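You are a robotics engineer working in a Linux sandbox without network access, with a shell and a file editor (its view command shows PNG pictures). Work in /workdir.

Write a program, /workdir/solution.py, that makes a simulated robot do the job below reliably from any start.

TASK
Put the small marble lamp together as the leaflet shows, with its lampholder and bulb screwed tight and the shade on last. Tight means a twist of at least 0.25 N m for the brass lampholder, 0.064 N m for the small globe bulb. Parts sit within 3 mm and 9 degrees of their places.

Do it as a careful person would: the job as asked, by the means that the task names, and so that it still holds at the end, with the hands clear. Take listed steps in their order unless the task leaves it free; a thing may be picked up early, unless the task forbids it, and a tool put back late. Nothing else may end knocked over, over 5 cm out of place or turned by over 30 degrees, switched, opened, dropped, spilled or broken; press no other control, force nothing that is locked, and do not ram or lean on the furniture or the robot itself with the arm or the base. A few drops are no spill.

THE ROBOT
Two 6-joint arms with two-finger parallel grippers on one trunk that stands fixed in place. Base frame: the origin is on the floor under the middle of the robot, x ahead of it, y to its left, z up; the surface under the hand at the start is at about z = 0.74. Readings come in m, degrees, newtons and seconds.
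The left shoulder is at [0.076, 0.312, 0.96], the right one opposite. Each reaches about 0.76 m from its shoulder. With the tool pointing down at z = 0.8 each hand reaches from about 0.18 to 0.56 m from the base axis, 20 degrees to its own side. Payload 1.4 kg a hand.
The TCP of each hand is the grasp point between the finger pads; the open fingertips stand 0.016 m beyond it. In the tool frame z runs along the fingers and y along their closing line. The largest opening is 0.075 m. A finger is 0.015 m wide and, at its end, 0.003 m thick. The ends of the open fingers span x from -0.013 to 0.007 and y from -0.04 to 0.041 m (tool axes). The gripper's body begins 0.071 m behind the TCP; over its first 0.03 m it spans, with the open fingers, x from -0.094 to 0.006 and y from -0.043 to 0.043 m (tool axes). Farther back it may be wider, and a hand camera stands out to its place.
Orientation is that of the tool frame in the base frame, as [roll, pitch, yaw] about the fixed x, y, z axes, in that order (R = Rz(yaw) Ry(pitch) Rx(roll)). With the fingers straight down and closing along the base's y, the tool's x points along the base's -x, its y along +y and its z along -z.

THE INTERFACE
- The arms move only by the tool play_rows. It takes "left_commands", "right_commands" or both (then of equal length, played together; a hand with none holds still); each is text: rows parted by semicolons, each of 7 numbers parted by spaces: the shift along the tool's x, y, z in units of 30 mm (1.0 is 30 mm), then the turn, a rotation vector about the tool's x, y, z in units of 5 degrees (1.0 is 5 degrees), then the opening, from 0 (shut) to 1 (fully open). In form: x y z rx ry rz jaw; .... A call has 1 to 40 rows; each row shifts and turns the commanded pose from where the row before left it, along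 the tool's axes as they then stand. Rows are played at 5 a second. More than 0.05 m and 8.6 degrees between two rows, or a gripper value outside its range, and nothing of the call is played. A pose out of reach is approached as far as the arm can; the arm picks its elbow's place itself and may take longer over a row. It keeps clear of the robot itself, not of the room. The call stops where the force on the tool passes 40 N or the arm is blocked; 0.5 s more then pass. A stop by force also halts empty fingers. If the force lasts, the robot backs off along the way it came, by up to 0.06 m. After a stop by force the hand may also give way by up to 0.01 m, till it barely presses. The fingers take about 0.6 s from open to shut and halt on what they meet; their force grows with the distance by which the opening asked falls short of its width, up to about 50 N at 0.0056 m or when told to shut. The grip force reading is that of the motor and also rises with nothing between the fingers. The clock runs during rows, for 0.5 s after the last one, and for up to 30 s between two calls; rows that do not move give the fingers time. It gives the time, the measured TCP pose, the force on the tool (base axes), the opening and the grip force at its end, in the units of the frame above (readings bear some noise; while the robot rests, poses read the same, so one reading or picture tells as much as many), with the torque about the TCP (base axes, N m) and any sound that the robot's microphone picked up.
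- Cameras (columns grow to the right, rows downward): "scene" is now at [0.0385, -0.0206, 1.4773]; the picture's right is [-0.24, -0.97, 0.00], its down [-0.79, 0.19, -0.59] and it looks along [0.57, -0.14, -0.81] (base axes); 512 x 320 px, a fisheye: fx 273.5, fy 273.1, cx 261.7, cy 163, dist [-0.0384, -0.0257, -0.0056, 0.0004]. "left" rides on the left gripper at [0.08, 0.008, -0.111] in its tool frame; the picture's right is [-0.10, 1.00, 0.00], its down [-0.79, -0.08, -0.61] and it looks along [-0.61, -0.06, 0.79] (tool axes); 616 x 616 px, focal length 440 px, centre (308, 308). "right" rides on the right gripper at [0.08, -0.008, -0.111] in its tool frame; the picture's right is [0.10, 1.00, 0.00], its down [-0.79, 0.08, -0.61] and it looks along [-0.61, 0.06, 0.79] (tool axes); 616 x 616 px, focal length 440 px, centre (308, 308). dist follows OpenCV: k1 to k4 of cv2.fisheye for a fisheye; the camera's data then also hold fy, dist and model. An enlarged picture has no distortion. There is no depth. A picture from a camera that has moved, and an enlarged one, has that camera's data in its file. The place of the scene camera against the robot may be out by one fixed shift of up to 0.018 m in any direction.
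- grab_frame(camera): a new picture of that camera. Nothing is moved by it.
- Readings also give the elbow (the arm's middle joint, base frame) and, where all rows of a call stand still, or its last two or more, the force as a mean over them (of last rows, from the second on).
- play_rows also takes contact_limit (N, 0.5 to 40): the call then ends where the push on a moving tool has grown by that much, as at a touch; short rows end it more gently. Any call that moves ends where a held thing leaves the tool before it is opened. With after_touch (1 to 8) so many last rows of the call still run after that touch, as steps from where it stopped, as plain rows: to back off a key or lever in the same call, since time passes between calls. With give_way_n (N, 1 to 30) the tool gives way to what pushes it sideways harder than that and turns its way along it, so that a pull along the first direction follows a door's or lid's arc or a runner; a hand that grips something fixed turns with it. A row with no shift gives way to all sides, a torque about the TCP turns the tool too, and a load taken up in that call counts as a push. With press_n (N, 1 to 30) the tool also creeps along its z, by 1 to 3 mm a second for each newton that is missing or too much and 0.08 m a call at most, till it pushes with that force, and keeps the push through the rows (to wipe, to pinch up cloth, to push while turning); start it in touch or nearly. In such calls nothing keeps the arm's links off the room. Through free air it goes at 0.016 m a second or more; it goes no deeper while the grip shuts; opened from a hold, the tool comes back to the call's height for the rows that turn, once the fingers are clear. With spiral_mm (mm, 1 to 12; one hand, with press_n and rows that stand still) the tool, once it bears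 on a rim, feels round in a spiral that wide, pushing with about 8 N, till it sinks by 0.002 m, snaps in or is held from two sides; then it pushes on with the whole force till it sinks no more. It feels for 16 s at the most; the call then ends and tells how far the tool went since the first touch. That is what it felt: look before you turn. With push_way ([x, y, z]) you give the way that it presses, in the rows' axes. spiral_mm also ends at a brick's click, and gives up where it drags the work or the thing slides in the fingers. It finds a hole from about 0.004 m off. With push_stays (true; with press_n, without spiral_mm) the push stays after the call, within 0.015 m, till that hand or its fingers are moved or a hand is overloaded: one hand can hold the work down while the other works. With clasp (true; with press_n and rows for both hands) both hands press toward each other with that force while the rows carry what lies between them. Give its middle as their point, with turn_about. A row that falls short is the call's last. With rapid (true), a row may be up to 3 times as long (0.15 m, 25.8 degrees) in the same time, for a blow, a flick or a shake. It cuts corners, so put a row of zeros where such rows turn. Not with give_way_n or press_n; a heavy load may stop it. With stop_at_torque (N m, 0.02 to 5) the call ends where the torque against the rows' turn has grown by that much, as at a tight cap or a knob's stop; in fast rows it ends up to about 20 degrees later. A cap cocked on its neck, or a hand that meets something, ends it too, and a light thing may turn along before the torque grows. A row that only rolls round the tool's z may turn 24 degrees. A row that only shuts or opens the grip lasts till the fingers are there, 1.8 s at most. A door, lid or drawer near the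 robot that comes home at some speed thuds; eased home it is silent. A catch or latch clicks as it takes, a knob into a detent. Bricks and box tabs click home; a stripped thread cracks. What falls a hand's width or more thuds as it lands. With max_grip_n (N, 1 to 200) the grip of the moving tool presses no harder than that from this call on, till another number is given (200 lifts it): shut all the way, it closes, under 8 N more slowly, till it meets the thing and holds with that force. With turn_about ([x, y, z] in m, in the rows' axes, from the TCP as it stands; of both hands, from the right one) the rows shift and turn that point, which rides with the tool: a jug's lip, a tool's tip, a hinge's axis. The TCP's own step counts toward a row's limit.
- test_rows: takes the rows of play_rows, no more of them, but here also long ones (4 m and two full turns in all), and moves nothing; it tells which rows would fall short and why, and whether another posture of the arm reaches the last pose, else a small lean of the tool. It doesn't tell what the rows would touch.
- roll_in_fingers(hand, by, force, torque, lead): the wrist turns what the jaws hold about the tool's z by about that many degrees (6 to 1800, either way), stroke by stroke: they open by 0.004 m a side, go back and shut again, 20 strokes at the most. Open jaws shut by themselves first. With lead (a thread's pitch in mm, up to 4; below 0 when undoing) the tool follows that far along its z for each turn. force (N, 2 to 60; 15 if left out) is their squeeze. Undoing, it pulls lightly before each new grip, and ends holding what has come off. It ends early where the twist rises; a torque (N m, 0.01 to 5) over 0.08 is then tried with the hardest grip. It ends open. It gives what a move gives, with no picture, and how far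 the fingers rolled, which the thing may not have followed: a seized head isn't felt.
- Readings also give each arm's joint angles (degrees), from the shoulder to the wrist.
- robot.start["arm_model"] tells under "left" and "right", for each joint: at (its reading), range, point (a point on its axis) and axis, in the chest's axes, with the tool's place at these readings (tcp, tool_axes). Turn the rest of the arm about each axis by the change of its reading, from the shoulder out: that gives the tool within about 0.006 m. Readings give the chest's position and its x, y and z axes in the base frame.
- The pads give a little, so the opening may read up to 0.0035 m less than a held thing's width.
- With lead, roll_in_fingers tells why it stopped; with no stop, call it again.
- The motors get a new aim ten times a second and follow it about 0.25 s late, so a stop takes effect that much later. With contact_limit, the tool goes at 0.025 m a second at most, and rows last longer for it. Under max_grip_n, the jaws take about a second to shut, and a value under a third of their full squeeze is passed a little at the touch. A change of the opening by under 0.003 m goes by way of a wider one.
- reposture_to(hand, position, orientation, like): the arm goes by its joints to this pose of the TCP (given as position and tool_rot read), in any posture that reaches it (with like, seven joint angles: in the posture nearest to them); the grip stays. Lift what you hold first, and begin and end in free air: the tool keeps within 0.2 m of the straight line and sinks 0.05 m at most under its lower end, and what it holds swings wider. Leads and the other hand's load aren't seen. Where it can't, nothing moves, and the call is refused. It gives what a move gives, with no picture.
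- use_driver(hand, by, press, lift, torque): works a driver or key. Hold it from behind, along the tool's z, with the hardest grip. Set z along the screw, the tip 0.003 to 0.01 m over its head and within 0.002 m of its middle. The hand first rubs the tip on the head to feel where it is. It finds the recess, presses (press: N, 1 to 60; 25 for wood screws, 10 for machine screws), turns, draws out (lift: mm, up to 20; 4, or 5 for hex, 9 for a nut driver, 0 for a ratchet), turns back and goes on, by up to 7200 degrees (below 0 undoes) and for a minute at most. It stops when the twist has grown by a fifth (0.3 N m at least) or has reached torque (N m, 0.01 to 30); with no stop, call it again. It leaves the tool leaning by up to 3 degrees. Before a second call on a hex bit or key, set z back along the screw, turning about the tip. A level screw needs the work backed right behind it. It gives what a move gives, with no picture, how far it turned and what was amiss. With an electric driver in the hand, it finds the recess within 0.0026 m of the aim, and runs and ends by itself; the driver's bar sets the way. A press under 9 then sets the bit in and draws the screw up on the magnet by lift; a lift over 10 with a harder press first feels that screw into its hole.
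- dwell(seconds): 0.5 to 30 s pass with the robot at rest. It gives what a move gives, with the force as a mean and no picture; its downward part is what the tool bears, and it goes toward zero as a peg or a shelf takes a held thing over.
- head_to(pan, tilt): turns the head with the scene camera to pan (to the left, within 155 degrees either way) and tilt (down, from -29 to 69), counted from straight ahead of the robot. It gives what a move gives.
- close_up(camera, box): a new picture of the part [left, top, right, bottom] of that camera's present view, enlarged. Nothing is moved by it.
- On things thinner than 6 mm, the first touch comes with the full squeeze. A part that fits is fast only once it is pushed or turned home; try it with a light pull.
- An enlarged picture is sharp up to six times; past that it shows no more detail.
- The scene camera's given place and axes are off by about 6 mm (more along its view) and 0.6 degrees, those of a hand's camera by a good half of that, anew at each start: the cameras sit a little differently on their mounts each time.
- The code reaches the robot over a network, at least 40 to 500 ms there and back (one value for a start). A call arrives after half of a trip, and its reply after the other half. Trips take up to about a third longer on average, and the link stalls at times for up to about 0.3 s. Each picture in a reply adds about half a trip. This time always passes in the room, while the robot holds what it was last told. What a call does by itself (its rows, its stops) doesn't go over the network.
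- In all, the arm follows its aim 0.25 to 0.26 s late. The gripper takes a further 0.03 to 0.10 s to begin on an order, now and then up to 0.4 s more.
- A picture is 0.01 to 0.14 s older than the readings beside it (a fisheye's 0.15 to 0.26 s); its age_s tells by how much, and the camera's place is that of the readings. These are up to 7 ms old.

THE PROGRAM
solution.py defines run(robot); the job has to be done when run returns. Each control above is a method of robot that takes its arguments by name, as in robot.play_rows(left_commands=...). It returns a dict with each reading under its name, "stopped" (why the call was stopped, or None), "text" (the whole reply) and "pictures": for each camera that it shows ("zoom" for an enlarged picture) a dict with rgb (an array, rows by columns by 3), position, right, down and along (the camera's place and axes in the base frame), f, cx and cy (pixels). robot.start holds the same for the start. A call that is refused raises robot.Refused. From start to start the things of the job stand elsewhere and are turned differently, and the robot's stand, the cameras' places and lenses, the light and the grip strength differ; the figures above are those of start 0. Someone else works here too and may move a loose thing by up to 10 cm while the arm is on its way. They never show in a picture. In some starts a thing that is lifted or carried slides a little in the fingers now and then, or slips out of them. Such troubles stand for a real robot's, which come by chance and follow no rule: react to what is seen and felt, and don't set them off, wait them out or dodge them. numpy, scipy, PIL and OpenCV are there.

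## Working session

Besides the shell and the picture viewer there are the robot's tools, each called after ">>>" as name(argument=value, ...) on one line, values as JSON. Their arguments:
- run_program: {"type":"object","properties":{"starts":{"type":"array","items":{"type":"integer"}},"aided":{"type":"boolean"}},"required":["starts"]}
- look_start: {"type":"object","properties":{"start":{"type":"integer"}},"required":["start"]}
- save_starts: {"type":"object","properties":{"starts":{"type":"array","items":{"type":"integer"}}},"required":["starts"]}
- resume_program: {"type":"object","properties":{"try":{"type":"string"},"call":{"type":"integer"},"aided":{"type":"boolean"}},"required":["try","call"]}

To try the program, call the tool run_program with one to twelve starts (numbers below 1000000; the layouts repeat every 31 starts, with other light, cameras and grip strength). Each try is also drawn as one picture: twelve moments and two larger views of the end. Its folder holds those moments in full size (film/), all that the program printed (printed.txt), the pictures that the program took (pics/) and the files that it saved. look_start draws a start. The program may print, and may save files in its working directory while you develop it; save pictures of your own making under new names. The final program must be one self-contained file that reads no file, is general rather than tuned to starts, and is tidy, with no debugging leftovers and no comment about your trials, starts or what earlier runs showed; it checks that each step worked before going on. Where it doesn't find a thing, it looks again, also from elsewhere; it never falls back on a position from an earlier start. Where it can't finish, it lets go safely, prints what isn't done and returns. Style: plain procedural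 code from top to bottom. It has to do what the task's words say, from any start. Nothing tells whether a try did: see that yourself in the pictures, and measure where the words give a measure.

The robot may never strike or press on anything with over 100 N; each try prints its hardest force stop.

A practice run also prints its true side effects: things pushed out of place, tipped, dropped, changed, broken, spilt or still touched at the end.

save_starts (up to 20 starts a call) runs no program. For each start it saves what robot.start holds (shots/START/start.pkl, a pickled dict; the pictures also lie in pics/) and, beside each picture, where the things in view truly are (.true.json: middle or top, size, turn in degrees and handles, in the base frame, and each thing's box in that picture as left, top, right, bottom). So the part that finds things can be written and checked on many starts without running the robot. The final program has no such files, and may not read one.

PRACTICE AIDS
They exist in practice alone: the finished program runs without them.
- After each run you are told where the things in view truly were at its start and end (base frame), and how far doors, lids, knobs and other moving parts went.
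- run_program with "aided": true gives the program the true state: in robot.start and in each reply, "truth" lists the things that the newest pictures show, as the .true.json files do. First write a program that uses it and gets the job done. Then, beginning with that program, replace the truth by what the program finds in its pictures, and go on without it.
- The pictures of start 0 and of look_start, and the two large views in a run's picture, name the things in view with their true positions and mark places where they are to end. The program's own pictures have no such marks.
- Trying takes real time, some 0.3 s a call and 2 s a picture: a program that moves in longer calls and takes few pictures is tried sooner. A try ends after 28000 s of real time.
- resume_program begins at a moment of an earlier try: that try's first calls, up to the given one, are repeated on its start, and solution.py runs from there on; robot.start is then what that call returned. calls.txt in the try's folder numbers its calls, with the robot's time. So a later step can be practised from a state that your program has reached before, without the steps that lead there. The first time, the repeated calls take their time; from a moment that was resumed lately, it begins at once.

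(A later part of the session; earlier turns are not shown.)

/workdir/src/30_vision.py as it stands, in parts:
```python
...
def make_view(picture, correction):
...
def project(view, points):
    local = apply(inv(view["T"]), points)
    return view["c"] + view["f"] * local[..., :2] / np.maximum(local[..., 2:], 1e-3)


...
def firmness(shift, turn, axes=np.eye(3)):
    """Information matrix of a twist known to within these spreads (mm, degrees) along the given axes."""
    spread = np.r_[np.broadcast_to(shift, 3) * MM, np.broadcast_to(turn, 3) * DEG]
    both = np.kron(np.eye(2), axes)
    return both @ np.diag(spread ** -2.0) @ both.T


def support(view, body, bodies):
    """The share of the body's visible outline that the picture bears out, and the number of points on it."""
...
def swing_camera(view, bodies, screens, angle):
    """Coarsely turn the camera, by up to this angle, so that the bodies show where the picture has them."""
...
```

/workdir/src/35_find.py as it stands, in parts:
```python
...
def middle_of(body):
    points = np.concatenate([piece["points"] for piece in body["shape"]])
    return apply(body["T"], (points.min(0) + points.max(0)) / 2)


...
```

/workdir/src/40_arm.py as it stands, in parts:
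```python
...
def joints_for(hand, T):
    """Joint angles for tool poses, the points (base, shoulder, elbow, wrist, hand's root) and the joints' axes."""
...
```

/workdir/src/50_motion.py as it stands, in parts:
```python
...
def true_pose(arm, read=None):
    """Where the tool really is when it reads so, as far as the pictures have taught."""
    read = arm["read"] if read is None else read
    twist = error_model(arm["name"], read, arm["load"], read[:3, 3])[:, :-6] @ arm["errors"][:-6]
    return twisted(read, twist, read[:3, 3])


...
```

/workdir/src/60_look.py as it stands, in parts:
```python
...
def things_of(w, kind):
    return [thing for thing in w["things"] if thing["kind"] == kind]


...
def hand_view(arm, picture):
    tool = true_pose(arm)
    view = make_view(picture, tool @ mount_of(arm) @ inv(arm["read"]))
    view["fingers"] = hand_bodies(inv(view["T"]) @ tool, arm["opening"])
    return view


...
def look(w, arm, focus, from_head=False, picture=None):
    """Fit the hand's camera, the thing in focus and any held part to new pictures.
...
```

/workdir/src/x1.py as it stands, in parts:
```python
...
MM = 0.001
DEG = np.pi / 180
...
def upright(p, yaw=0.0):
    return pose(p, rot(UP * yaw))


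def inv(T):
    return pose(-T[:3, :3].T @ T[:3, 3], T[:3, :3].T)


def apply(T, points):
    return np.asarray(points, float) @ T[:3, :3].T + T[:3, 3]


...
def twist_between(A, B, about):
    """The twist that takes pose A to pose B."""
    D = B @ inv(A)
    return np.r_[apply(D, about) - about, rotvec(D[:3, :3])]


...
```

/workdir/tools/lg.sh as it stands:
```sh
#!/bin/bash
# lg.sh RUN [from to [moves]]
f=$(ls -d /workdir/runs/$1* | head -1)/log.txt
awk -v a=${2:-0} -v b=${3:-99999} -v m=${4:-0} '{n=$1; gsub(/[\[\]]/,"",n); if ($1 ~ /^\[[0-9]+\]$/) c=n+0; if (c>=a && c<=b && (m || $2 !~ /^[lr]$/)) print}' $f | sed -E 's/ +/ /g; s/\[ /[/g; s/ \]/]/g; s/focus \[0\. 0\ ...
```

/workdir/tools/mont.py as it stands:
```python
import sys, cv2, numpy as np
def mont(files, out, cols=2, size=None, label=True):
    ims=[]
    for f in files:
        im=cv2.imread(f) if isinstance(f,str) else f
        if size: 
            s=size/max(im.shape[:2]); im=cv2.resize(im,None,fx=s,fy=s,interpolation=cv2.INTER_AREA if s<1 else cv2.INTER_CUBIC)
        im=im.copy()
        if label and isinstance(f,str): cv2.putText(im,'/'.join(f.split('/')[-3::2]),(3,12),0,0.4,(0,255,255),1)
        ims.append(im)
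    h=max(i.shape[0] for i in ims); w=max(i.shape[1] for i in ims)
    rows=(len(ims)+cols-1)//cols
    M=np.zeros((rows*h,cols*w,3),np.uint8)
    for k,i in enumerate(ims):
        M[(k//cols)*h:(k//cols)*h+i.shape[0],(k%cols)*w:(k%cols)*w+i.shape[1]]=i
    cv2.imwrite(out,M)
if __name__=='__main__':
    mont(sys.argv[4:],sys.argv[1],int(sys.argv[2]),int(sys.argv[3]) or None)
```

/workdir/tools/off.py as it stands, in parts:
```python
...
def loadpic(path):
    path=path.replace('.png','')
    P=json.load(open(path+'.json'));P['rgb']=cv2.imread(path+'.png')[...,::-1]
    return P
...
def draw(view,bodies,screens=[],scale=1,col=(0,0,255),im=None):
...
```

View /workdir/runs/030_start4/film.png

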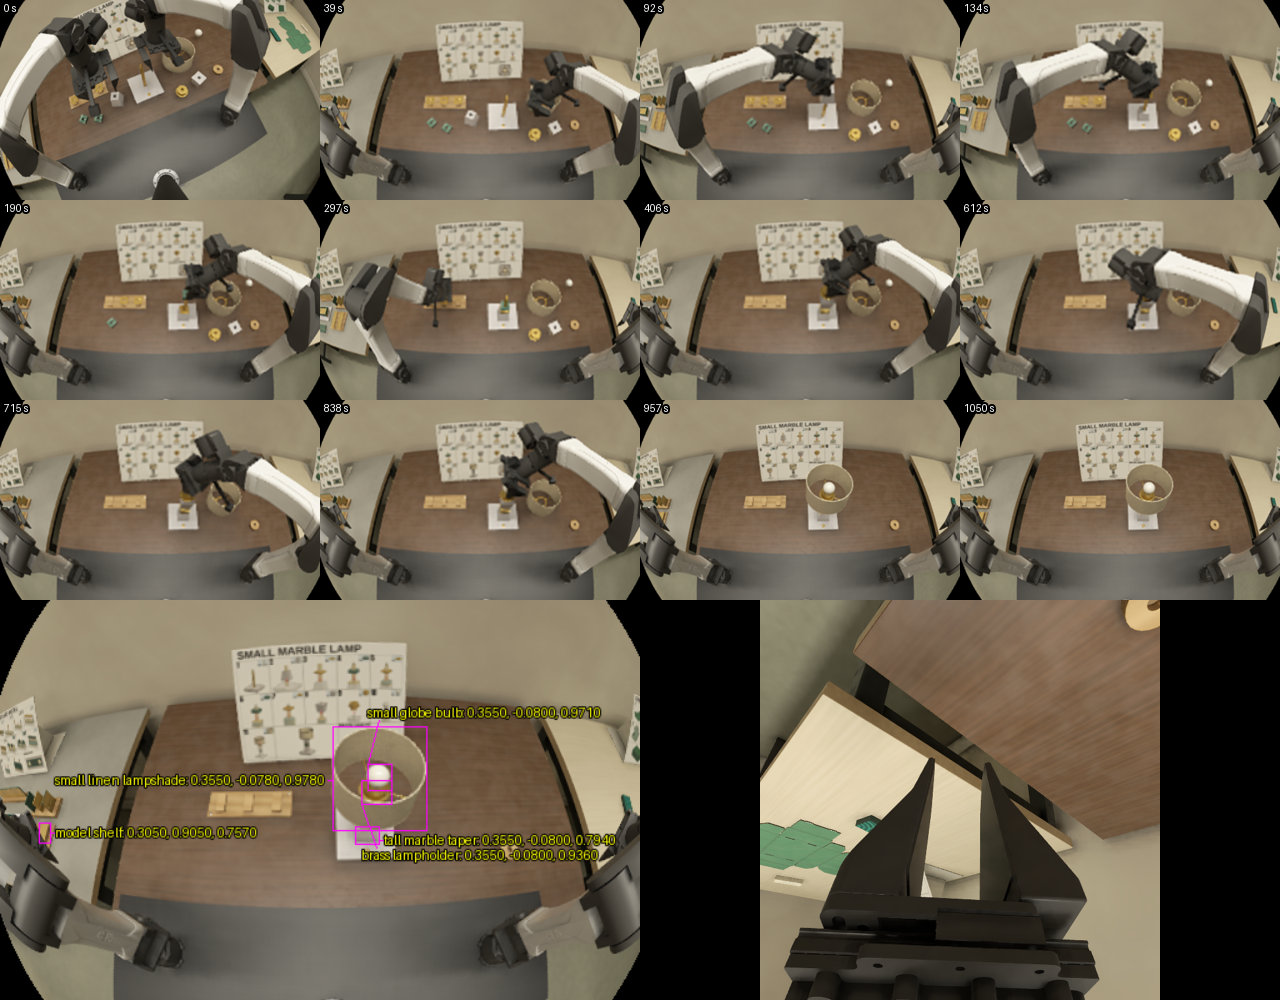

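```bash
cd /workdir; tail -1 runs/030_start4/log.txt; tools/lg.sh 030_start4 679 728 1 | cut -c1-210; ls runs/030_start4/o07[01]* runs/030_start4/o06[89]*
```

```text
[854] real 1855 cpu 49 routes 3
[679] look right bulb True [bulb 0.88/83 0.92/52] tool [0.7 -0.1 0.3 -0. -0.1 0.] focus [0.1 -0. 1.9 -0.1] TRUE yaw -28.0 tilt 0 z [0.939 1.003] diff [2.1 -4.2 1.9]
[679] ==== step 9 shade
[680] r t848 n15 true [405.2 -222.9 875.2] yaw 29.6 lag [-1.5 -2.9 -0.1 -0. -0.2 -0.3] F [-1.2 -1.6 1.2] T [0.18 -0.11 0.08] Tz -0.05 o 26.2 g 0.0 
[681] look right shade True [shade 0.67/132] tool [-0.2 0.5 -1. 0.2 -0.3 0.] focus [0.2 3.3 0.1 0.7] TRUE yaw -32.0 tilt 0 z [0.74 0.83] diff [6. -2.4 0.1]
[682] r t850 n1 true [407.3 -215.1 861.4] yaw 30.9 lag [-0.7 -0.6 0.7 -0.2 -0.1 -0.1] F [-1. -0.3 1.] T [-0.02 -0.05 -0.04] Tz 0.01 o 24.6 g 0.1 
[683] r t850 n1 true [406.7 -216.2 861.] yaw 30.8 lag [-0.6 0.2 0.9 0.2 -0.1 -0.] F [-0.9 -0. 0.9] T [-0.01 -0.04 -0.05] Tz 0.0 o 24.6 g 0.1 
[684] r t851 n1 true [406.3 -216.7 849.9] yaw 30.8 lag [-0.8 0.4 1.8 0.3 -0.1 0.1] F [-1.7 -0.6 2.1] T [0.03 -0.02 0.] Tz 0.0 o 24.6 g 0.1 
[685] r t852 n1 true [405.8 -217.1 837.2] yaw 30.8 lag [-1.5 0.4 1.1 0. -0.1 0.1] F [-1.7 -0.2 1.9] T [-0.06 -0.05 -0.04] Tz -0.02 o 24.6 g 0.0 
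[686] r t853 n1 true [407.5 -216.3 826.2] yaw 30.8 lag [-0.1 1.3 1.1 -0. -0.1 0.2] F [-0.7 0.5 0.8] T [-0.12 -0.02 -0.07] Tz 0.06 o 24.6 g 0.1 
[687] look right shade True [shade 0.95/174] tool [-0.1 0.2 0.9 -0.2 -0.3 0.] focus [-0. -0. -0.2 -0.] TRUE yaw -32.0 tilt 0 z [0.74 0.83] diff [6. -2.5 -0.1]
[688] r t854 n1 true [407.3 -218.3 823.] yaw 30.5 lag [0.7 0.2 0.6 0.1 -0.1 0.] F [0.1 0.1 0.] T [-0.01 0.01 -0.02] Tz -0.02 o 24.6 g 0.0 
[689] r t854 n1 true [406.9 -218. 823.] yaw 30.5 lag [1. -0.4 0.1 0.2 -0.1 -0.2] F [0.6 -0.2 -0.5] T [0.08 0.03 0.04] Tz 0.01 o 24.6 g 0.1 
[690] r t855 n1 true [406.5 -217.2 823.] yaw 30.6 lag [1. -0.1 -0.2 0.2 0.1 -0.1] F [0.9 -0.2 -0.8] T [0.11 0.08 0.06] Tz 0.04 o 24.6 g 0.1 
[691] r t858 n2 true [405.4 -217.6 822.8] yaw 30.5 lag [-0.2 -0.5 -0.4 -0.1 0.2 -0.2] F [0.1 0.1 -0.1] T [-0.02 0.05 -0.03] Tz -0.01 o 1.6 g 23.7 {max_grip_n: 25}
[692] r t859 n3 true [404.8 -218.8 860.4] yaw 30.3 lag [-0.5 -1.1 -2.2 0. 0.1 -0.2] F [1.3 -0.3 -1.8] T [0.05 -0.06 -0.03] Tz -0.03 o 1.6 g 24.0 
[693] r t865 n26 true [283.6 -80.6 1109.7] yaw 89.8 lag [0.8 0.3 1.8 0.3 -0.3 -0.4] F [-0.2 0.1 0.5] T [0.02 -0.01 -0.14] Tz 0.01 o 1.6 g 24.2 
[695] look right foot True [foot 0.00/0 0.78/327 shade 0.94/171 0.79/189] tool [0.3 1. -0.3 0.2 0.3 0.1] focus [0. 0. -0. 0.] TRUE yaw -90.0 tilt 0 z [0.74 0.931] diff [2. -4.2 36.5]
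[695] held [356.2 -78.9 1025.7] yaw 120.2 lean 0.7 in hand [-2. 1.6 2.7 -0.1 -0.1 -0.3] to lamp [-0.8 5.3 285.7] TRUE yaw 33.0 tilt 1 z [1.025 1.117] diff [1.4 -4.4 -0.3]
[696] r t866 n2 true [283.1 -83.7 1091.5] yaw 90.4 lag [-0.5 0.8 -0.1 0. 0.1 0.2] F [-0.1 0.3 -0.1] T [-0.04 -0.02 -0.] Tz 0.05 o 1.6 g 24.0 
[697] r t867 n1 true [283.7 -84.8 1092.4] yaw 89.9 lag [-1.1 -0. -0.9 -0.4 0.4 0.1] F [-0.2 0.1 -0.2] T [-0.08 -0. 0.02] Tz -0.02 o 1.6 g 24.0 
[698] r t868 n1 true [284.7 -84.1 1093.5] yaw 89.9 lag [-0.6 0.1 -0.6 -0.3 0.2 0.1] F [-0.1 0.1 -0.1] T [-0.07 -0.01 0.01] Tz -0.02 o 1.6 g 23.8 
[700] look right foot True [foot 0.00/0 0.84/320 shade 0.94/173 0.79/194] tool [-0.1 0.2 -0.4 0.1 0.2 0.] focus [0. 0. -0. 0.] TRUE yaw -90.0 tilt 0 z [0.74 0.931] diff [2. -4.2 36.5]
[700] held [357.3 -82.5 1009.4] yaw 120.7 lean 0.2 in hand [-0.5 -0. 0.8 -0.2 -0.1 -0.3] to lamp [0.3 1.7 269.4] TRUE yaw 33.0 tilt 0 z [1.01 1.101] diff [2.3 -4.6 -0.6]
[702] look right foot True [foot 0.00/0 0.80/321 shade 0.94/172 0.77/200] tool [0.1 0.1 -0.1 -0. 0.1 0.] focus [0. 0. -0. 0.] TRUE yaw -90.0 tilt 0 z [0.74 0.931] diff [2. -4.2 36.5]
[702] held [357.3 -82.5 1009.3] yaw 120.8 lean 0.2 in hand [0.2 0. -0.2 -0.1 0. -0.1] to lamp [0.3 1.7 269.3] TRUE yaw 33.0 tilt 0 z [1.01 1.101] diff [2.3 -4.6 -0.7]
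[703] r t870 n1 true [285.6 -83.9 1090.] yaw 89.7 lag [0.6 0.5 0.5 -0.2 0.2 0.3] F [0.2 -0.4 0.2] T [-0.05 0.11 0.18] Tz 0.0 o 1.6 g 23.9 
[704] r t870 n1 true [285.8 -84.3 1085.5] yaw 89.1 lag [1.5 0.5 -0.1 -0.1 0.1 -0.1] F [0.4 0. -0.1] T [-0.01 0.08 0.04] Tz -0.02 o 1.6 g 24.3 
[705] r t871 n1 true [284.2 -84.6 1082.6] yaw 89.1 lag [0.8 0.5 1.1 -0. 0.1 -0.2] F [-0.1 0.1 0.4] T [-0.07 0.05 -0.05] Tz 0.0 o 1.6 g 24.4 
[706] r t872 n1 true [284.4 -84.8 1078.9] yaw 89.2 lag [0.9 0.2 1.4 0.2 -0.1 -0.3] F [-0. -0.1 0.4] T [0. 0.04 -0.04] Tz 0.02 o 1.6 g 23.7 
[707] r t873 n1 true [284. -84.5 1071.3] yaw 89.1 lag [0.5 0.6 0.7 0. -0. -0.3] F [-0.2 0.4 0.2] T [-0.06 -0.02 -0.14] Tz 0.02 o 1.6 g 23.6 
[708] r t874 n1 true [284.3 -84.8 1063.9] yaw 89.2 lag [0.8 0.4 0.3 -0.1 0.1 -0.3] F [0.1 0.2 0.] T [-0.04 0.03 -0.06] Tz -0.06 o 1.6 g 24.1 
[709] r t874 n1 true [284.3 -85.5 1056.4] yaw 89.3 lag [0.8 -0.4 -0.3 -0.2 0.1 -0.2] F [0.3 -0.3 -0.] T [0.01 0.06 0.06] Tz -0.05 o 1.6 g 24.2 
[710] r t875 n2 true [284. -85.6 1040.7] yaw 89.4 lag [0.6 -0.4 0.1 -0.2 0.1 -0.] F [0.2 -0.4 0.1] T [-0. 0.06 0.09] Tz -0.02 o 1.6 g 24.2 
[711] r t876 n1 true [284.1 -85.2 1028.6] yaw 89.4 lag [0.7 0.1 0.5 -0.2 0.1 -0.] F [0.1 -0.2 0.2] T [-0.05 0.05 0.05] Tz -0.02 o 1.6 g 23.7 
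[712] r t877 n1 true [284.1 -85. 1024.6] yaw 89.3 lag [0.7 0.2 0.5 -0.1 -0. -0.1] F [0. 0. 0.1] T [-0.04 0.02 -0.01] Tz -0.01 o 1.6 g 23.3 
[713] r t878 n1 true [284. -85.1 1021.4] yaw 89.3 lag [0.6 0.2 0.8 -0.1 -0. -0.1] F [-0.1 -0.1 0.3] T [-0.04 0.03 -0.] Tz -0.02 o 1.6 g 24.2 
[714] r t879 n1 true [282.8 -85.2 1020.2] yaw 89.5 lag [-1.3 -0.2 -1.6 -0.3 0.4 0.1] F [-0.1 0.3 -0.4] T [-0.07 -0.03 -0.01] Tz 0.03 o 1.6 g 23.9 
[715] r t880 n2 true [283.5 -85.1 1019.9] yaw 89.4 lag [0.8 0.2 -0.1 -0.2 0.1 0.1] F [0.3 -0.1 0.] T [-0.05 0.06 0.07] Tz -0.02 o 24.7 g 0.1 
[716] r t881 n3 true [282.5 -85.7 1064.3] yaw 89.3 lag [-0.3 -0.3 0.2 0. -0.3 0.] F [-0.3 0.1 -0.1] T [-0. -0.08 -0.06] Tz 0.0 o 24.7 g 0.1 
[718] look right shade True [shade 0.80/140 0.69/173] tool [-0.6 -1.5 0.4 0.3 -0.4 -0.] focus [-0.8 -2.1 -5.7 -1.1] TRUE yaw 33.0 tilt 0 z [0.933 1.023] diff [2.6 -5.1 0.3]
[718] TROUBLE the shade doesnt sit right [assemble fit_part]
[719] r t890 n36 true [170.3 -558.6 979.4] yaw -49.9 lag [-0.1 0.7 -0.6 0.1 0.3 0.1] F [0.3 0.1 -0.2] T [-0.03 0.09 -0.] Tz 0.02 o 24.7 g 0.1 
[728] survey [2.1 0.8 -12.5 0.2 0.2 0.]
[728] foot [357. -84.2 740.] yaw 0.3 lean 0.0 0.52 
[728] shade [356.2 -86.3 933.3] yaw 122.1 lean 0.5 0.55 TRUE yaw 33.0 tilt 0 z [0.933 1.023] diff [2.6 -5.1 0.3]
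[728] tray [441.8 192.7 740.] yaw 0.5 lean 0.0 0.40 
[728] ring [304.5 -446.8 740.] yaw -0.0 lean 0.0 0.66 
[728] leaflet [675.4 16.9 740.] yaw 3.1 lean 0.0 0.75 
[728] ==== step 9 shade
runs/030_start4/o0681_look.jpg
runs/030_start4/o0687_look.jpg
runs/030_start4/o0695_look.jpg
runs/030_start4/o0700_look.jpg
runs/030_start4/o0702_look.jpg
runs/030_start4/o0718_look.jpg
```

```bash
cd /workdir; for s in 4 9; do tools/lg.sh 030_start$s 660 860 | grep -E "^\[[0-9]+\] (shade|look right shade|held)" | sed -E 's/tool \[[^]]*\]//; s/diff.*//' | cut -c1-150; done; python3 tools/mont.py v/a.png 2 900 runs/030_start4/o0702_look.jpg runs/030_start4/o0718_look.jpg
```

```text
[681] look right shade True [shade 0.67/132]  focus [0.2 3.3 0.1 0.7] TRUE yaw -32.0 tilt 0 z [0.74 0.83] 
[687] look right shade True [shade 0.95/174]  focus [-0. -0. -0.2 -0.] TRUE yaw -32.0 tilt 0 z [0.74 0.83] 
[695] held [356.2 -78.9 1025.7] yaw 120.2 lean 0.7 in hand [-2. 1.6 2.7 -0.1 -0.1 -0.3] to lamp [-0.8 5.3 285.7] TRUE yaw 33.0 tilt 1 z [1.025 1.117] 
[700] held [357.3 -82.5 1009.4] yaw 120.7 lean 0.2 in hand [-0.5 -0. 0.8 -0.2 -0.1 -0.3] to lamp [0.3 1.7 269.4] TRUE yaw 33.0 tilt 0 z [1.01 1.101] 
[702] held [357.3 -82.5 1009.3] yaw 120.8 lean 0.2 in hand [0.2 0. -0.2 -0.1 0. -0.1] to lamp [0.3 1.7 269.3] TRUE yaw 33.0 tilt 0 z [1.01 1.101] 
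[718] look right shade True [shade 0.80/140 0.69/173]  focus [-0.8 -2.1 -5.7 -1.1] TRUE yaw 33.0 tilt 0 z [0.933 1.023] 
[728] shade [356.2 -86.3 933.3] yaw 122.1 lean 0.5 0.55 TRUE yaw 33.0 tilt 0 z [0.933 1.023] 
[757] shade [356.5 -85.3 934.1] yaw -126.6 lean 0.4 0.55 TRUE yaw 25.0 tilt 0 z [0.933 1.023] 
[759] look right shade True [shade 0.82/131]  focus [-0.1 1.1 -1.5 0.8] TRUE yaw 25.0 tilt 0 z [0.933 1.023] 
[765] look right shade True [shade 0.92/177]  focus [0.1 -0.2 0.3 0.] TRUE yaw 25.0 tilt 0 z [0.933 1.023] 
[774] look right shade True [shade 0.78/143 0.68/186]  focus [-0.1 0.6 -5.2 0.7] TRUE yaw 33.0 tilt 0 z [0.933 1.023] 
[785] shade [356.9 -83.6 933.8] yaw -118.0 lean 0.4 0.55 TRUE yaw 33.0 tilt 0 z [0.933 1.023] 
[812] shade [356.7 -85.6 934.7] yaw -3.4 lean 0.6 0.55 TRUE yaw 28.0 tilt 0 z [0.933 1.023] 
[814] look right shade True [shade 0.80/127]  focus [0.6 2.5 -1.9 1.9] TRUE yaw 28.0 tilt 0 z [0.933 1.023] 
[819] look right shade True [shade 0.88/178]  focus [0.1 -0.2 -0. 0.] TRUE yaw 28.0 tilt 0 z [0.933 1.023] 
[826] look right shade True [shade 0.85/140 0.67/159]  focus [-0.3 0.6 -5. 0.9] TRUE yaw 37.0 tilt 0 z [0.933 1.023] 
[836] shade [356.7 -83.6 934.] yaw 6.1 lean 0.4 0.55 TRUE yaw 37.0 tilt 0 z [0.933 1.023] 
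[838] look right shade True [shade 0.83/130]  focus [-0.2 1.2 -0.6 1.] TRUE yaw 37.0 tilt 0 z [0.933 1.023] 
[843] look right shade True [shade 0.89/174]  focus [0.3 0.5 0.1 0.5] TRUE yaw 37.0 tilt 0 z [0.933 1.023] 
[853] look right shade True [shade 0.80/141 0.71/193]  focus [-0.4 0.4 -5.2 0.5] TRUE yaw 43.0 tilt 0 z [0.933 1.023] 
[661] look right shade True [shade 0.82/155]  focus [0.6 1.9 0. 0.6] TRUE yaw -151.0 tilt 0 z [0.74 0.83] 
[667] look right shade True [shade 0.89/121]  focus [0. -0.2 -0. -0.] TRUE yaw -151.0 tilt 0 z [0.74 0.83] 
[673] held [445.2 -28.2 1027.4] yaw 120.0 lean 2.3 in hand [-3.3 1.7 -0. 0.9 -1.9 -1.4] to lamp [0.7 4.7 287.4] TRUE yaw -85.0 tilt 2 z [1.025 1.12] 
[677] held [445.1 -32.1 1007.4] yaw 120.1 lean 0.1 in hand [0.6 0.3 0.6 0.1 -0.2 -0.2] to lamp [0.6 0.8 267.4] TRUE yaw -85.0 tilt 2 z [1.006 1.1] 
[681] held [444.7 -32.5 1010.2] yaw 120.3 lean 0.2 in hand [0.1 -0.5 -0.5 -0. -0.1 -0.3] to lamp [0.2 0.4 270.2] TRUE yaw -85.0 tilt 2 z [1.009 1.104]
[699] look right shade True [shade 0.80/148 0.76/197]  focus [-0.8 -2. -6.4 -1.2] TRUE yaw -85.0 tilt 0 z [0.933 1.023] 
[709] shade [443.6 -34.9 932.6] yaw -138.2 lean 0.5 0.70 TRUE yaw -85.0 tilt 0 z [0.933 1.023] 
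[711] look right shade True [shade 0.83/147]  focus [0.1 0.9 -0. 0.7] TRUE yaw -85.0 tilt 0 z [0.933 1.023] 
[716] look right shade True [shade 0.92/119]  focus [0. -0.2 0.7 -0.1] TRUE yaw -85.0 tilt 0 z [0.933 1.023] 
[726] look right shade True [shade 0.91/153 0.88/165]  focus [-0.3 0.4 -3.5 0.7] TRUE yaw -79.0 tilt 0 z [0.933 1.023] 
[736] shade [444.1 -32.5 935.5] yaw -110.3 lean 0.5 0.70 TRUE yaw -79.0 tilt 0 z [0.933 1.023] 
[763] shade [444.2 -34. 934.1] yaw -19.3 lean 0.4 0.70 TRUE yaw -86.0 tilt 0 z [0.933 1.023] 
[765] look right shade True [shade 0.83/137]  focus [0.8 0.6 -2.6 0.9] TRUE yaw -86.0 tilt 0 z [0.933 1.023] 
[771] look right shade True [shade 0.88/182]  focus [0.3 -0.6 0.3 -0.4] TRUE yaw -86.0 tilt 0 z [0.933 1.023] 
[782] look right shade True [shade 0.81/157 0.87/166]  focus [0.2 1.6 -5.3 1.7] TRUE yaw -78.0 tilt 0 z [0.933 1.023] 
[792] shade [444.7 -31.4 933.7] yaw 9.7 lean 0.6 0.70 TRUE yaw -78.0 tilt 0 z [0.933 1.023] 
[794] look right shade True [shade 0.83/137]  focus [0. 0.8 -1.3 0.7] TRUE yaw -78.0 tilt 0 z [0.933 1.023] 
[799] look right shade True [shade 0.88/187]  focus [0. -0.2 0.3 -0.] TRUE yaw -78.0 tilt 0 z [0.933 1.023] 
[806] look right shade True [shade 0.85/153 0.73/185]  focus [-0.2 0.7 -4.6 0.4] TRUE yaw -70.0 tilt 0 z [0.933 1.023] 
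[816] shade [444.3 -32.2 934.4] yaw 19.4 lean 0.2 0.70 TRUE yaw -70.0 tilt 0 z [0.933 1.023] 
```

View /workdir/v/a.png

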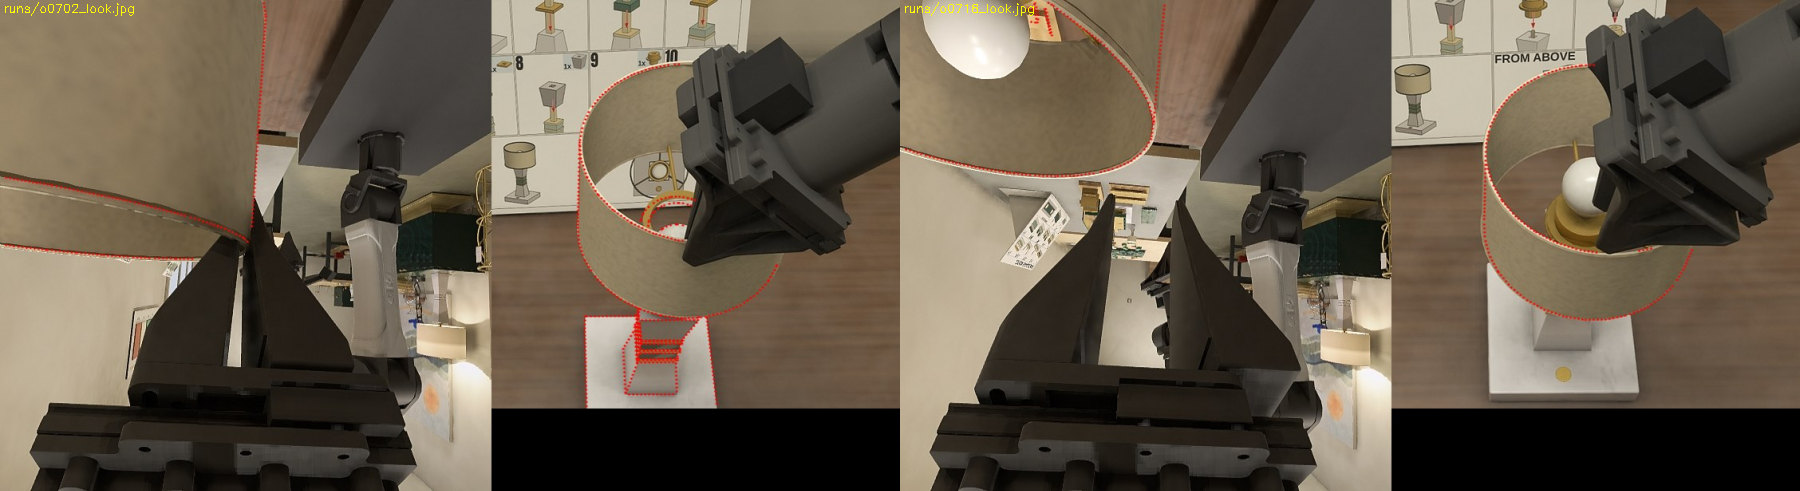

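```bash
cd /workdir; ls runs/030_start9/pics | wc -l; ls runs/030_start9/pics | tail -12; sed -n '700,712p' runs/030_start9/calls.txt | cut -c1-150; cat tools/off.py | head -40
```

```text
358
867_zoom.json
867_zoom.png
868_zoom.json
868_zoom.png
870_left.json
870_left.png
877_left.json
877_left.png
885_left.json
885_left.png
886_zoom.json
886_zoom.png
700 886.6 s play_rows
701 886.7 s grab_frame
702 886.9 s close_up
703 887.0 s close_up
704 887.2 s close_up
705 887.4 s close_up
706 887.5 s close_up
707 887.7 s close_up
708 888.2 s close_up
709 888.3 s close_up
710 896.8 s play_rows
711 896.9 s grab_frame
712 898.0 s play_rows
import json,glob,pickle,sys,os
import numpy as np, cv2
np.set_printoptions(precision=4,suppress=True,linewidth=200)
for _f in sorted(glob.glob('/workdir/src/[1-8]*.py')): exec(compile(open(_f).read(),_f,'exec'))
from mont import mont
def loadpic(path):
    path=path.replace('.png','')
    P=json.load(open(path+'.json'));P['rgb']=cv2.imread(path+'.png')[...,::-1]
    return P
KIND={'tall marble taper':'taper','brass band':'band','green marble block':'green','flared marble block':'flared','small linen lampshade':'shade','brass lampholder':'holder','small globe bulb':'bulb','marble lamp foot':'foot'}
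def truth_bodies(things):
    out={}
    for t in things:
        if t['name'] in KIND:
            k=KIND[t['name']]
            out[(k,tuple(t['centre']))]={'kind':k,'shape':SHAPES[k],'T':upright([*t['centre'][:2],t['foot_top_z'][0]],t['yaw']*DEG)}
    return list(out.values())
def draw(view,bodies,screens=[],scale=1,col=(0,0,255),im=None):
    if im is None:
        im=np.ascontiguousarray(view['rgb'][...,::-1]).astype(np.uint8)
        if scale!=1: im=cv2.resize(im,None,fx=scale,fy=scale,interpolation=cv2.INTER_CUBIC)
    for b in bodies:
        p,_=outline(view,b,bodies+screens,4)
        for u,v in (project(view,p)+.5)*scale-.5: cv2.circle(im,(int(round(u*16)),int(round(v*16))),12,col,-1,cv2.LINE_AA,4)
    return im
```

```bash
cd /workdir; ls runs/030_start9/pics/*.png | xargs -n1 basename | tr '\n' ' ' | cut -c1-3000; ls runs/030_start9/state*
```

```text
000_left.png 000_right.png 000_scene.png 006_scene.png 007_zoom.png 008_zoom.png 009_zoom.png 010_zoom.png 011_zoom.png 012_zoom.png 013_zoom.png 015_zoom.png 018_right.png 020_right.png 023_right.png 025_right.png 030_left.png 032_left.png 035_left.png 037_left.png 043_right.png 050_right.png 059_right.png 060_zoom.png 062_right.png 063_zoom.png 096_right.png 097_zoom.png 101_left.png 106_left.png 115_left.png 116_zoom.png 118_left.png 119_zoom.png 140_left.png 142_zoom.png 144_left.png 148_left.png 154_left.png 155_zoom.png 159_left.png 160_zoom.png 183_left.png 184_zoom.png 187_left.png 189_scene.png 190_zoom.png 191_zoom.png 192_zoom.png 193_zoom.png 194_zoom.png 195_zoom.png 196_zoom.png 197_zoom.png 199_left.png 205_left.png 216_left.png 217_zoom.png 222_left.png 223_zoom.png 226_left.png 227_zoom.png 247_left.png 248_zoom.png 251_left.png 256_left.png 262_left.png 263_zoom.png 266_left.png 267_zoom.png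 288_left.png 289_zoom.png 291_left.png 296_left.png 302_left.png 303_zoom.png 307_left.png 308_zoom.png 327_left.png 328_zoom.png 332_right.png 339_right.png 345_right.png 346_zoom.png 348_right.png 349_zoom.png 369_right.png 370_zoom.png 372_right.png 377_right.png 383_right.png 384_zoom.png 387_right.png 388_zoom.png 555_right.png 556_zoom.png 559_right.png 564_right.png 573_right.png 574_zoom.png 577_right.png 578_zoom.png 709_right.png 710_zoom.png 712_right.png 718_right.png 723_right.png 724_zoom.png 727_right.png 728_zoom.png 731_right.png 732_zoom.png 749_right.png 750_zoom.png 753_scene.png 754_zoom.png 755_zoom.png 756_zoom.png 757_zoom.png 758_zoom.png 759_zoom.png 760_zoom.png 761_zoom.png 763_right.png 768_right.png 777_right.png 778_zoom.png 780_scene.png 781_zoom.png 782_zoom.png 783_zoom.png 784_zoom.png 785_zoom.png 786_zoom.png 787_zoom.png 788_zoom.png 790_left.png 798_left.png 804_left.png 805_zoom.png 807_scene.png 808_zoom.png 809_zoom.png 810_zoom.png 811_zoom.png 812_zoom.png 813_zoom.png 814_zoom.png 815_zoom.png 817_right.png 823_right.png 833_right.png 834_zoom.png 836_scene.png 837_zoom.png 838_zoom.png 839_zoom.png 840_zoom.png 841_zoom.png 842_zoom.png 843_zoom.png 844_zoom.png 846_right.png 851_right.png 857_right.png 858_zoom.png 860_scene.png 861_zoom.png 862_zoom.png 863_zoom.png 864_zoom.png 865_zoom.png 866_zoom.png 867_zoom.png 868_zoom.png 870_left.png 877_left.png 885_left.png 886_zoom.png 
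runs/030_start9/state_119_2.pkl
runs/030_start9/state_158_3.pkl
runs/030_start9/state_160_trouble.pkl
runs/030_start9/state_170_3.pkl
runs/030_start9/state_218_4.pkl
runs/030_start9/state_256_5.pkl
runs/030_start9/state_293_6.pkl
runs/030_start9/state_29_0.pkl
runs/030_start9/state_333_7.pkl
runs/030_start9/state_511_8.pkl
runs/030_start9/state_659_9.pkl
runs/030_start9/state_699_trouble.pkl
runs/030_start9/state_709_9.pkl
runs/030_start9/state_726_trouble.pkl
runs/030_start9/state_736_9.pkl
runs/030_start9/state_753_trouble.pkl
runs/030_start9/state_763_9.pkl
runs/030_start9/state_782_trouble.pkl
runs/030_start9/state_792_9.pkl
runs/030_start9/state_806_trouble.pkl
runs/030_start9/state_80_1.pkl
runs/030_start9/state_816_9.pkl
runs/030_start9/state_834_trouble.pkl
```

```bash
cd /workdir/tools; cat > t8.py <<'E'
exec(open('off.py').read())
ims=[]
for st,pic,yaw in (('state_709_9','761',5),('state_736_9','788',11),('state_816_9','868',20),('state_29_0','015',59)):
    w,_=pickle.load(open(f'../runs/030_start9/{st}.pkl','rb'))
    v=make_view(loadpic(f'../runs/030_start9/pics/{pic}_zoom'),w['scene'])
    sh=things_of(w,'shade')[0]
    T=upright(sh['T'][:3,3],yaw*DEG)
    im=draw(v,[],scale=2)
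    for z,c in ((2,(0,0,255)),(8,(255,0,0))):
        P=np.array([(r*np.cos(a),r*np.sin(a),z) for a in np.arange(3)*120*DEG for r in (30,50,73)]+[(r*np.cos(a),r*np.sin(a),z) for a in np.arange(12)*30*DEG for r in (23,29)])*MM
        for u in (project(v,apply(T,P))+.5)*2-.5: cv2.circle(im,tuple(int(x) for x in u.round()),2,c,-1)
    c=((project(v,T[:3,3])+.5)*2).astype(int)
    ims.append(im[max(0,c[1]-330):c[1]+120,c[0]-300:c[0]+300])
mont(ims,'../v/a.png',2)
E
python3 t8.py
```

```text
(no output)
```

View /workdir/v/a.png

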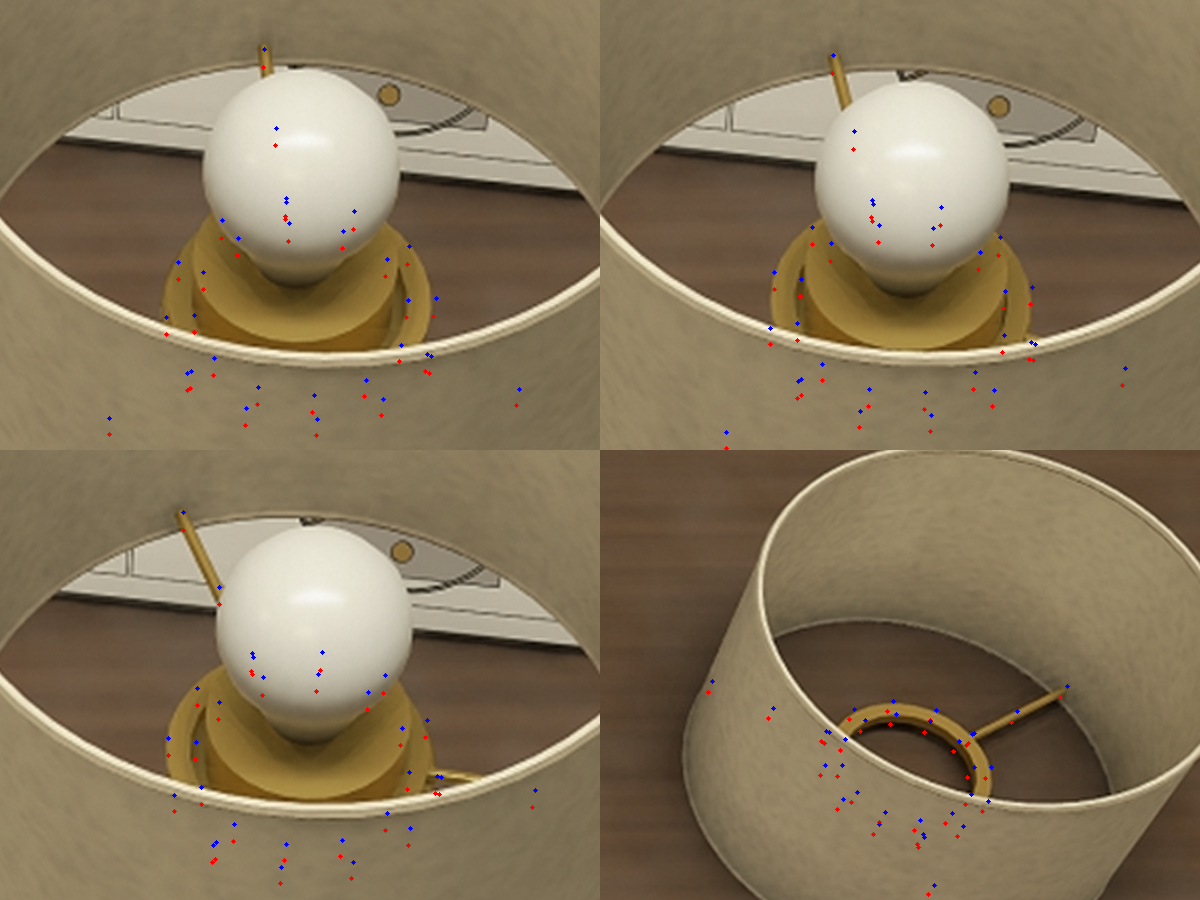

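```bash
cd /workdir; python3 tools/mont.py v/a.png 3 0 runs/030_start9/o0160_look.jpg runs/030_start9/pics/187_left.png runs/030_start9/o0172_look.jpg
```

```text
(no output)
```

View /workdir/v/a.png

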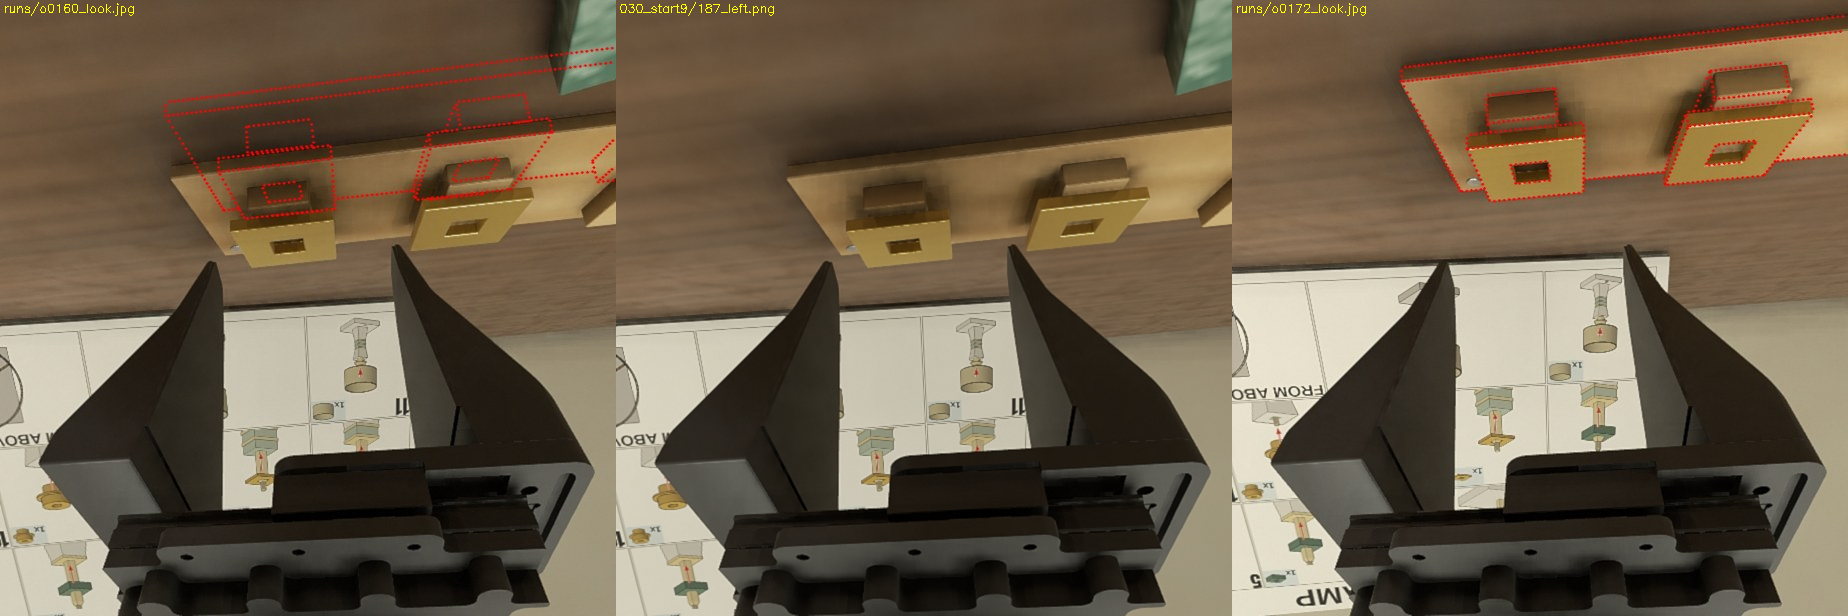

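```bash
cd /workdir/tools; ./lg.sh 030_start9 156 160 1 | cut -c1-200; ./lg.sh 030_start9 171 172 1 | cut -c1-200; ./lg.sh 030_start9 0 12 | grep -E "band|tray"; cat ../runs/030_start9/pics/187_left.json | tr -d ' \n'; sed -n '159,160p' ../runs/030_start9/calls.txt; cat > t9.py <<'E'
exec(open('off.py').read())
run,st,pic,hand=sys.argv[1:5]
w,_=pickle.load(open(f'../runs/{run}/{st}.pkl','rb'))
arm=w[hand];P=loadpic(f'../runs/{run}/pics/{pic}')
v=hand_view(arm,P)
ims=[draw(v,[t for t in w['things'] if t['kind']!='leaflet'])]
A=adjust
def adjust(views,bodies,screens,*a,**k):
    ims.append(draw(views[0],bodies,screens)); o=A(views,bodies,screens,*a,**k); ims.append(draw(views[0],bodies,screens)); print([(b['kind'],support(views[0],b,bodies+screens)) for b in bodies]); return o
focus=min(w['things'],key=lambda t:np.linalg.norm(middle_of(t)-true_pose(arm)[:3,3]))
print(look(w,arm,focus,picture=P))
mont(ims[1:],'../v/a.png',4,450)
E
python3 t9.py 030_start9 state_160_trouble 187_left left
```

```text
[156] l t218 n8 true [444.7 -27. 962.7] yaw -90.0 lag [-0.7 0.4 -3.5 0.1 0.2 -0.] F [0.2 -0.3 -0.9] T [-0.1 -0.01 0.02] Tz -0.03 o 58.2 g 0.0 
[158] look left green True [green 0.93/15 0.83/86] tool [0.3 0.1 -0.2 0. -0.1 0.1] focus [0.6 0.2 0.2 0.2] TRUE yaw 90.0 tilt 0 z [0.829 0.843] diff [-10. -2.8 0.2]
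[158] ==== step 3 band
[159] l t224 n16 true [518.3 174.2 804.5] yaw -0.0 lag [-4.3 1.4 -1.7 0.1 0.4 -0.3] F [-0.7 0.5 0.] T [-0.09 -0.17 -0.1] Tz -0.05 o 60.4 g 0.1 
[160] look left band False [band 0.49/111 band 0.56/125] tool [0. 0. 0. 0. 0. 0.] focus [-0. 0. 0. 0.] TRUE yaw -90.0 tilt 0 z [0.755 0.76] diff [-10. -2.1 0.5]
[160] TROUBLE the band isnt where it should be [assemble fit_part take check_look]
[171] l t239 n26 true [520.7 172.1 807.7] yaw -0.1 lag [-1.6 -0.7 1.6 -0.3 0.1 -0.5] F [-0.9 0.4 1.1] T [-0.11 -0.03 -0.1] Tz -0.06 o 60.4 g 0.1 
[172] look left band True [band 0.75/116 band 0.76/145] tool [0.3 -0. 0. 0.1 0.1 0.1] focus [0.1 -0.1 -0. -0.] TRUE yaw -90.0 tilt 0 z [0.755 0.76] diff [-9.9 -2.2 0.5]
[12] tray [530.4 243.2 740.] yaw 0.2 lean 0.0 0.47 
[12] band [530. 172.9 755.] yaw 0.4 lean 0.0 0.00 TRUE yaw -90.0 tilt 0 z [0.755 0.76] diff [-10. -2.1 0.5]
[12] band [529.8 242.8 755.] yaw 1.4 lean 0.0 0.00 TRUE yaw -90.0 tilt 0 z [0.755 0.76] diff [-10.2 -2.2 0.5]
[12] band [529.5 312.9 755.] yaw 0.5 lean 0.0 0.00 TRUE yaw -90.0 tilt 0 z [0.755 0.76] diff [-10.5 -2.1 0.5]
{"position":[0.4033,0.1881,0.8353],"right":[0.0954,0.9928,0.0723],"down":[0.274,-0.096,0.9569],"along":[0.957,-0.0715,-0.2811],"f":440.3,"cx":308.0,"cy":308.0,"age_s":0.031}159 223.8 s play_rows
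160 223.9 s grab_frame
[('tray', (0.15067094564437866, 344)), ('band', (0.3619115352630615, 111)), ('band', (0.5402516722679138, 141))]
[('tray', (0.12236954271793365, 371)), ('band', (0.48630374670028687, 111)), ('band', (0.5605733394622803, 125))]
False
```

View /workdir/v/a.png

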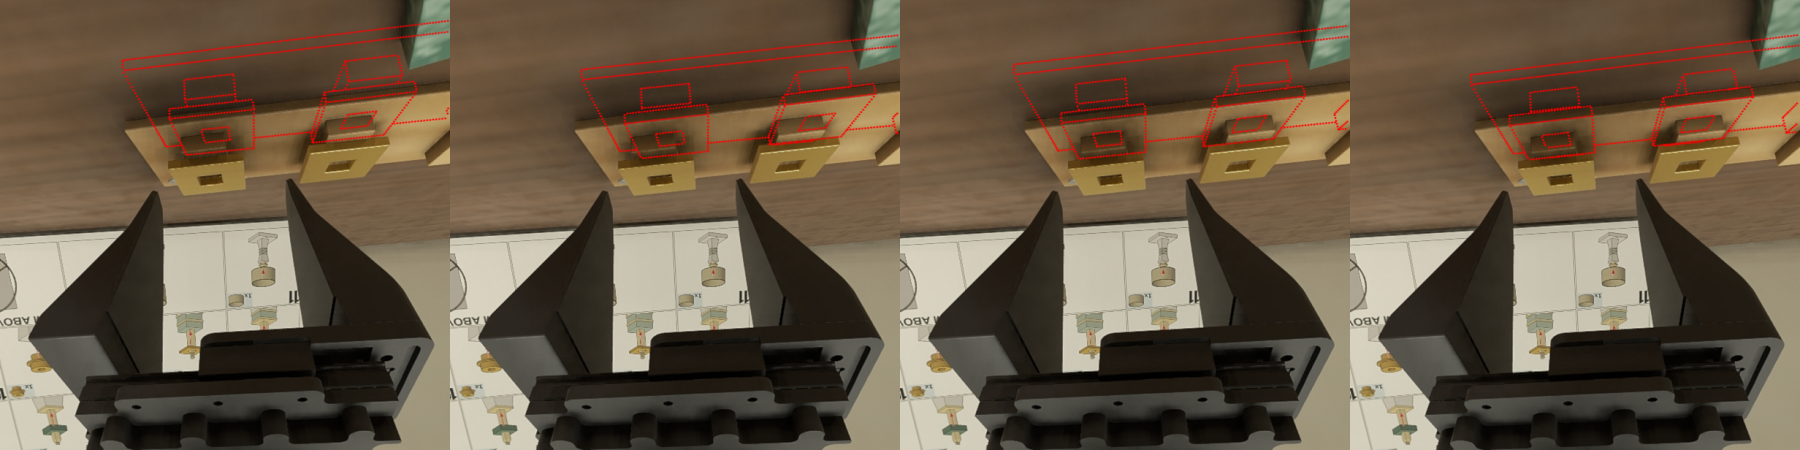

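```bash
cd /workdir/tools; cat > t10.py <<'E'
exec(open('off.py').read())
run,st,pic,hand='030_start9','state_160_trouble','187_left','left'
w,_=pickle.load(open(f'../runs/{run}/{st}.pkl','rb'))
arm=w[hand];P=loadpic(f'../runs/{run}/pics/{pic}')
v=hand_view(arm,P);T0=v['T']
U6=np.repeat([MM,DEG],3)
print('read',arm['read'],'\ncam in tool',inv(arm['read'])@v['read'], joints_for(hand,arm['read'])[0]/DEG)
print(twist_between(v['read'],T0,T0[:3,3])/U6)
bs=[t for t in w['things'] if t['kind'] in('tray','band','green','leaflet')]
ims=[draw(v,bs)]
swing_camera(v,bs[:0]+[b for b in bs if b['kind']!='leaflet'],[],14*DEG)
for _ in range(3): adjust([v],bs,[],[(v,None,v['T'],firmness(20,5))],T0[:3,3],(20,12,8,6,4,3,2,1.5))
ims.append(draw(v,bs));print(twist_between(T0,v['T'],T0[:3,3])/U6,twist_between(T0,v['T'],arm['read'][:3,3])/U6)
mont(ims,'../v/a.png',2)
E
python3 t10.py
```

```text
read [[-0.8087  0.0159  0.588   0.533 ]
 [ 0.0212  0.9998  0.0021  0.1788]
 [-0.5878  0.0141 -0.8089  0.7932]
 [ 0.      0.      0.      1.    ]] 
cam in tool [[-0.0986 -0.7861 -0.6102  0.0803]
 [ 0.9951 -0.0781 -0.0602  0.0078]
 [-0.0003 -0.6132  0.7899 -0.1103]
 [ 0.      0.      0.      1.    ]] [-16.601   38.6704 102.0885   4.4096   9.7853 -12.3497]
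[-20.8794  -4.3893   4.2316  -0.612   -3.3414   0.6151]
[-14.1794   1.3861  -5.4672   1.4275   4.033    0.8926] [-17.8445   5.0162 -16.0074   1.4275   4.033    0.8926]
```

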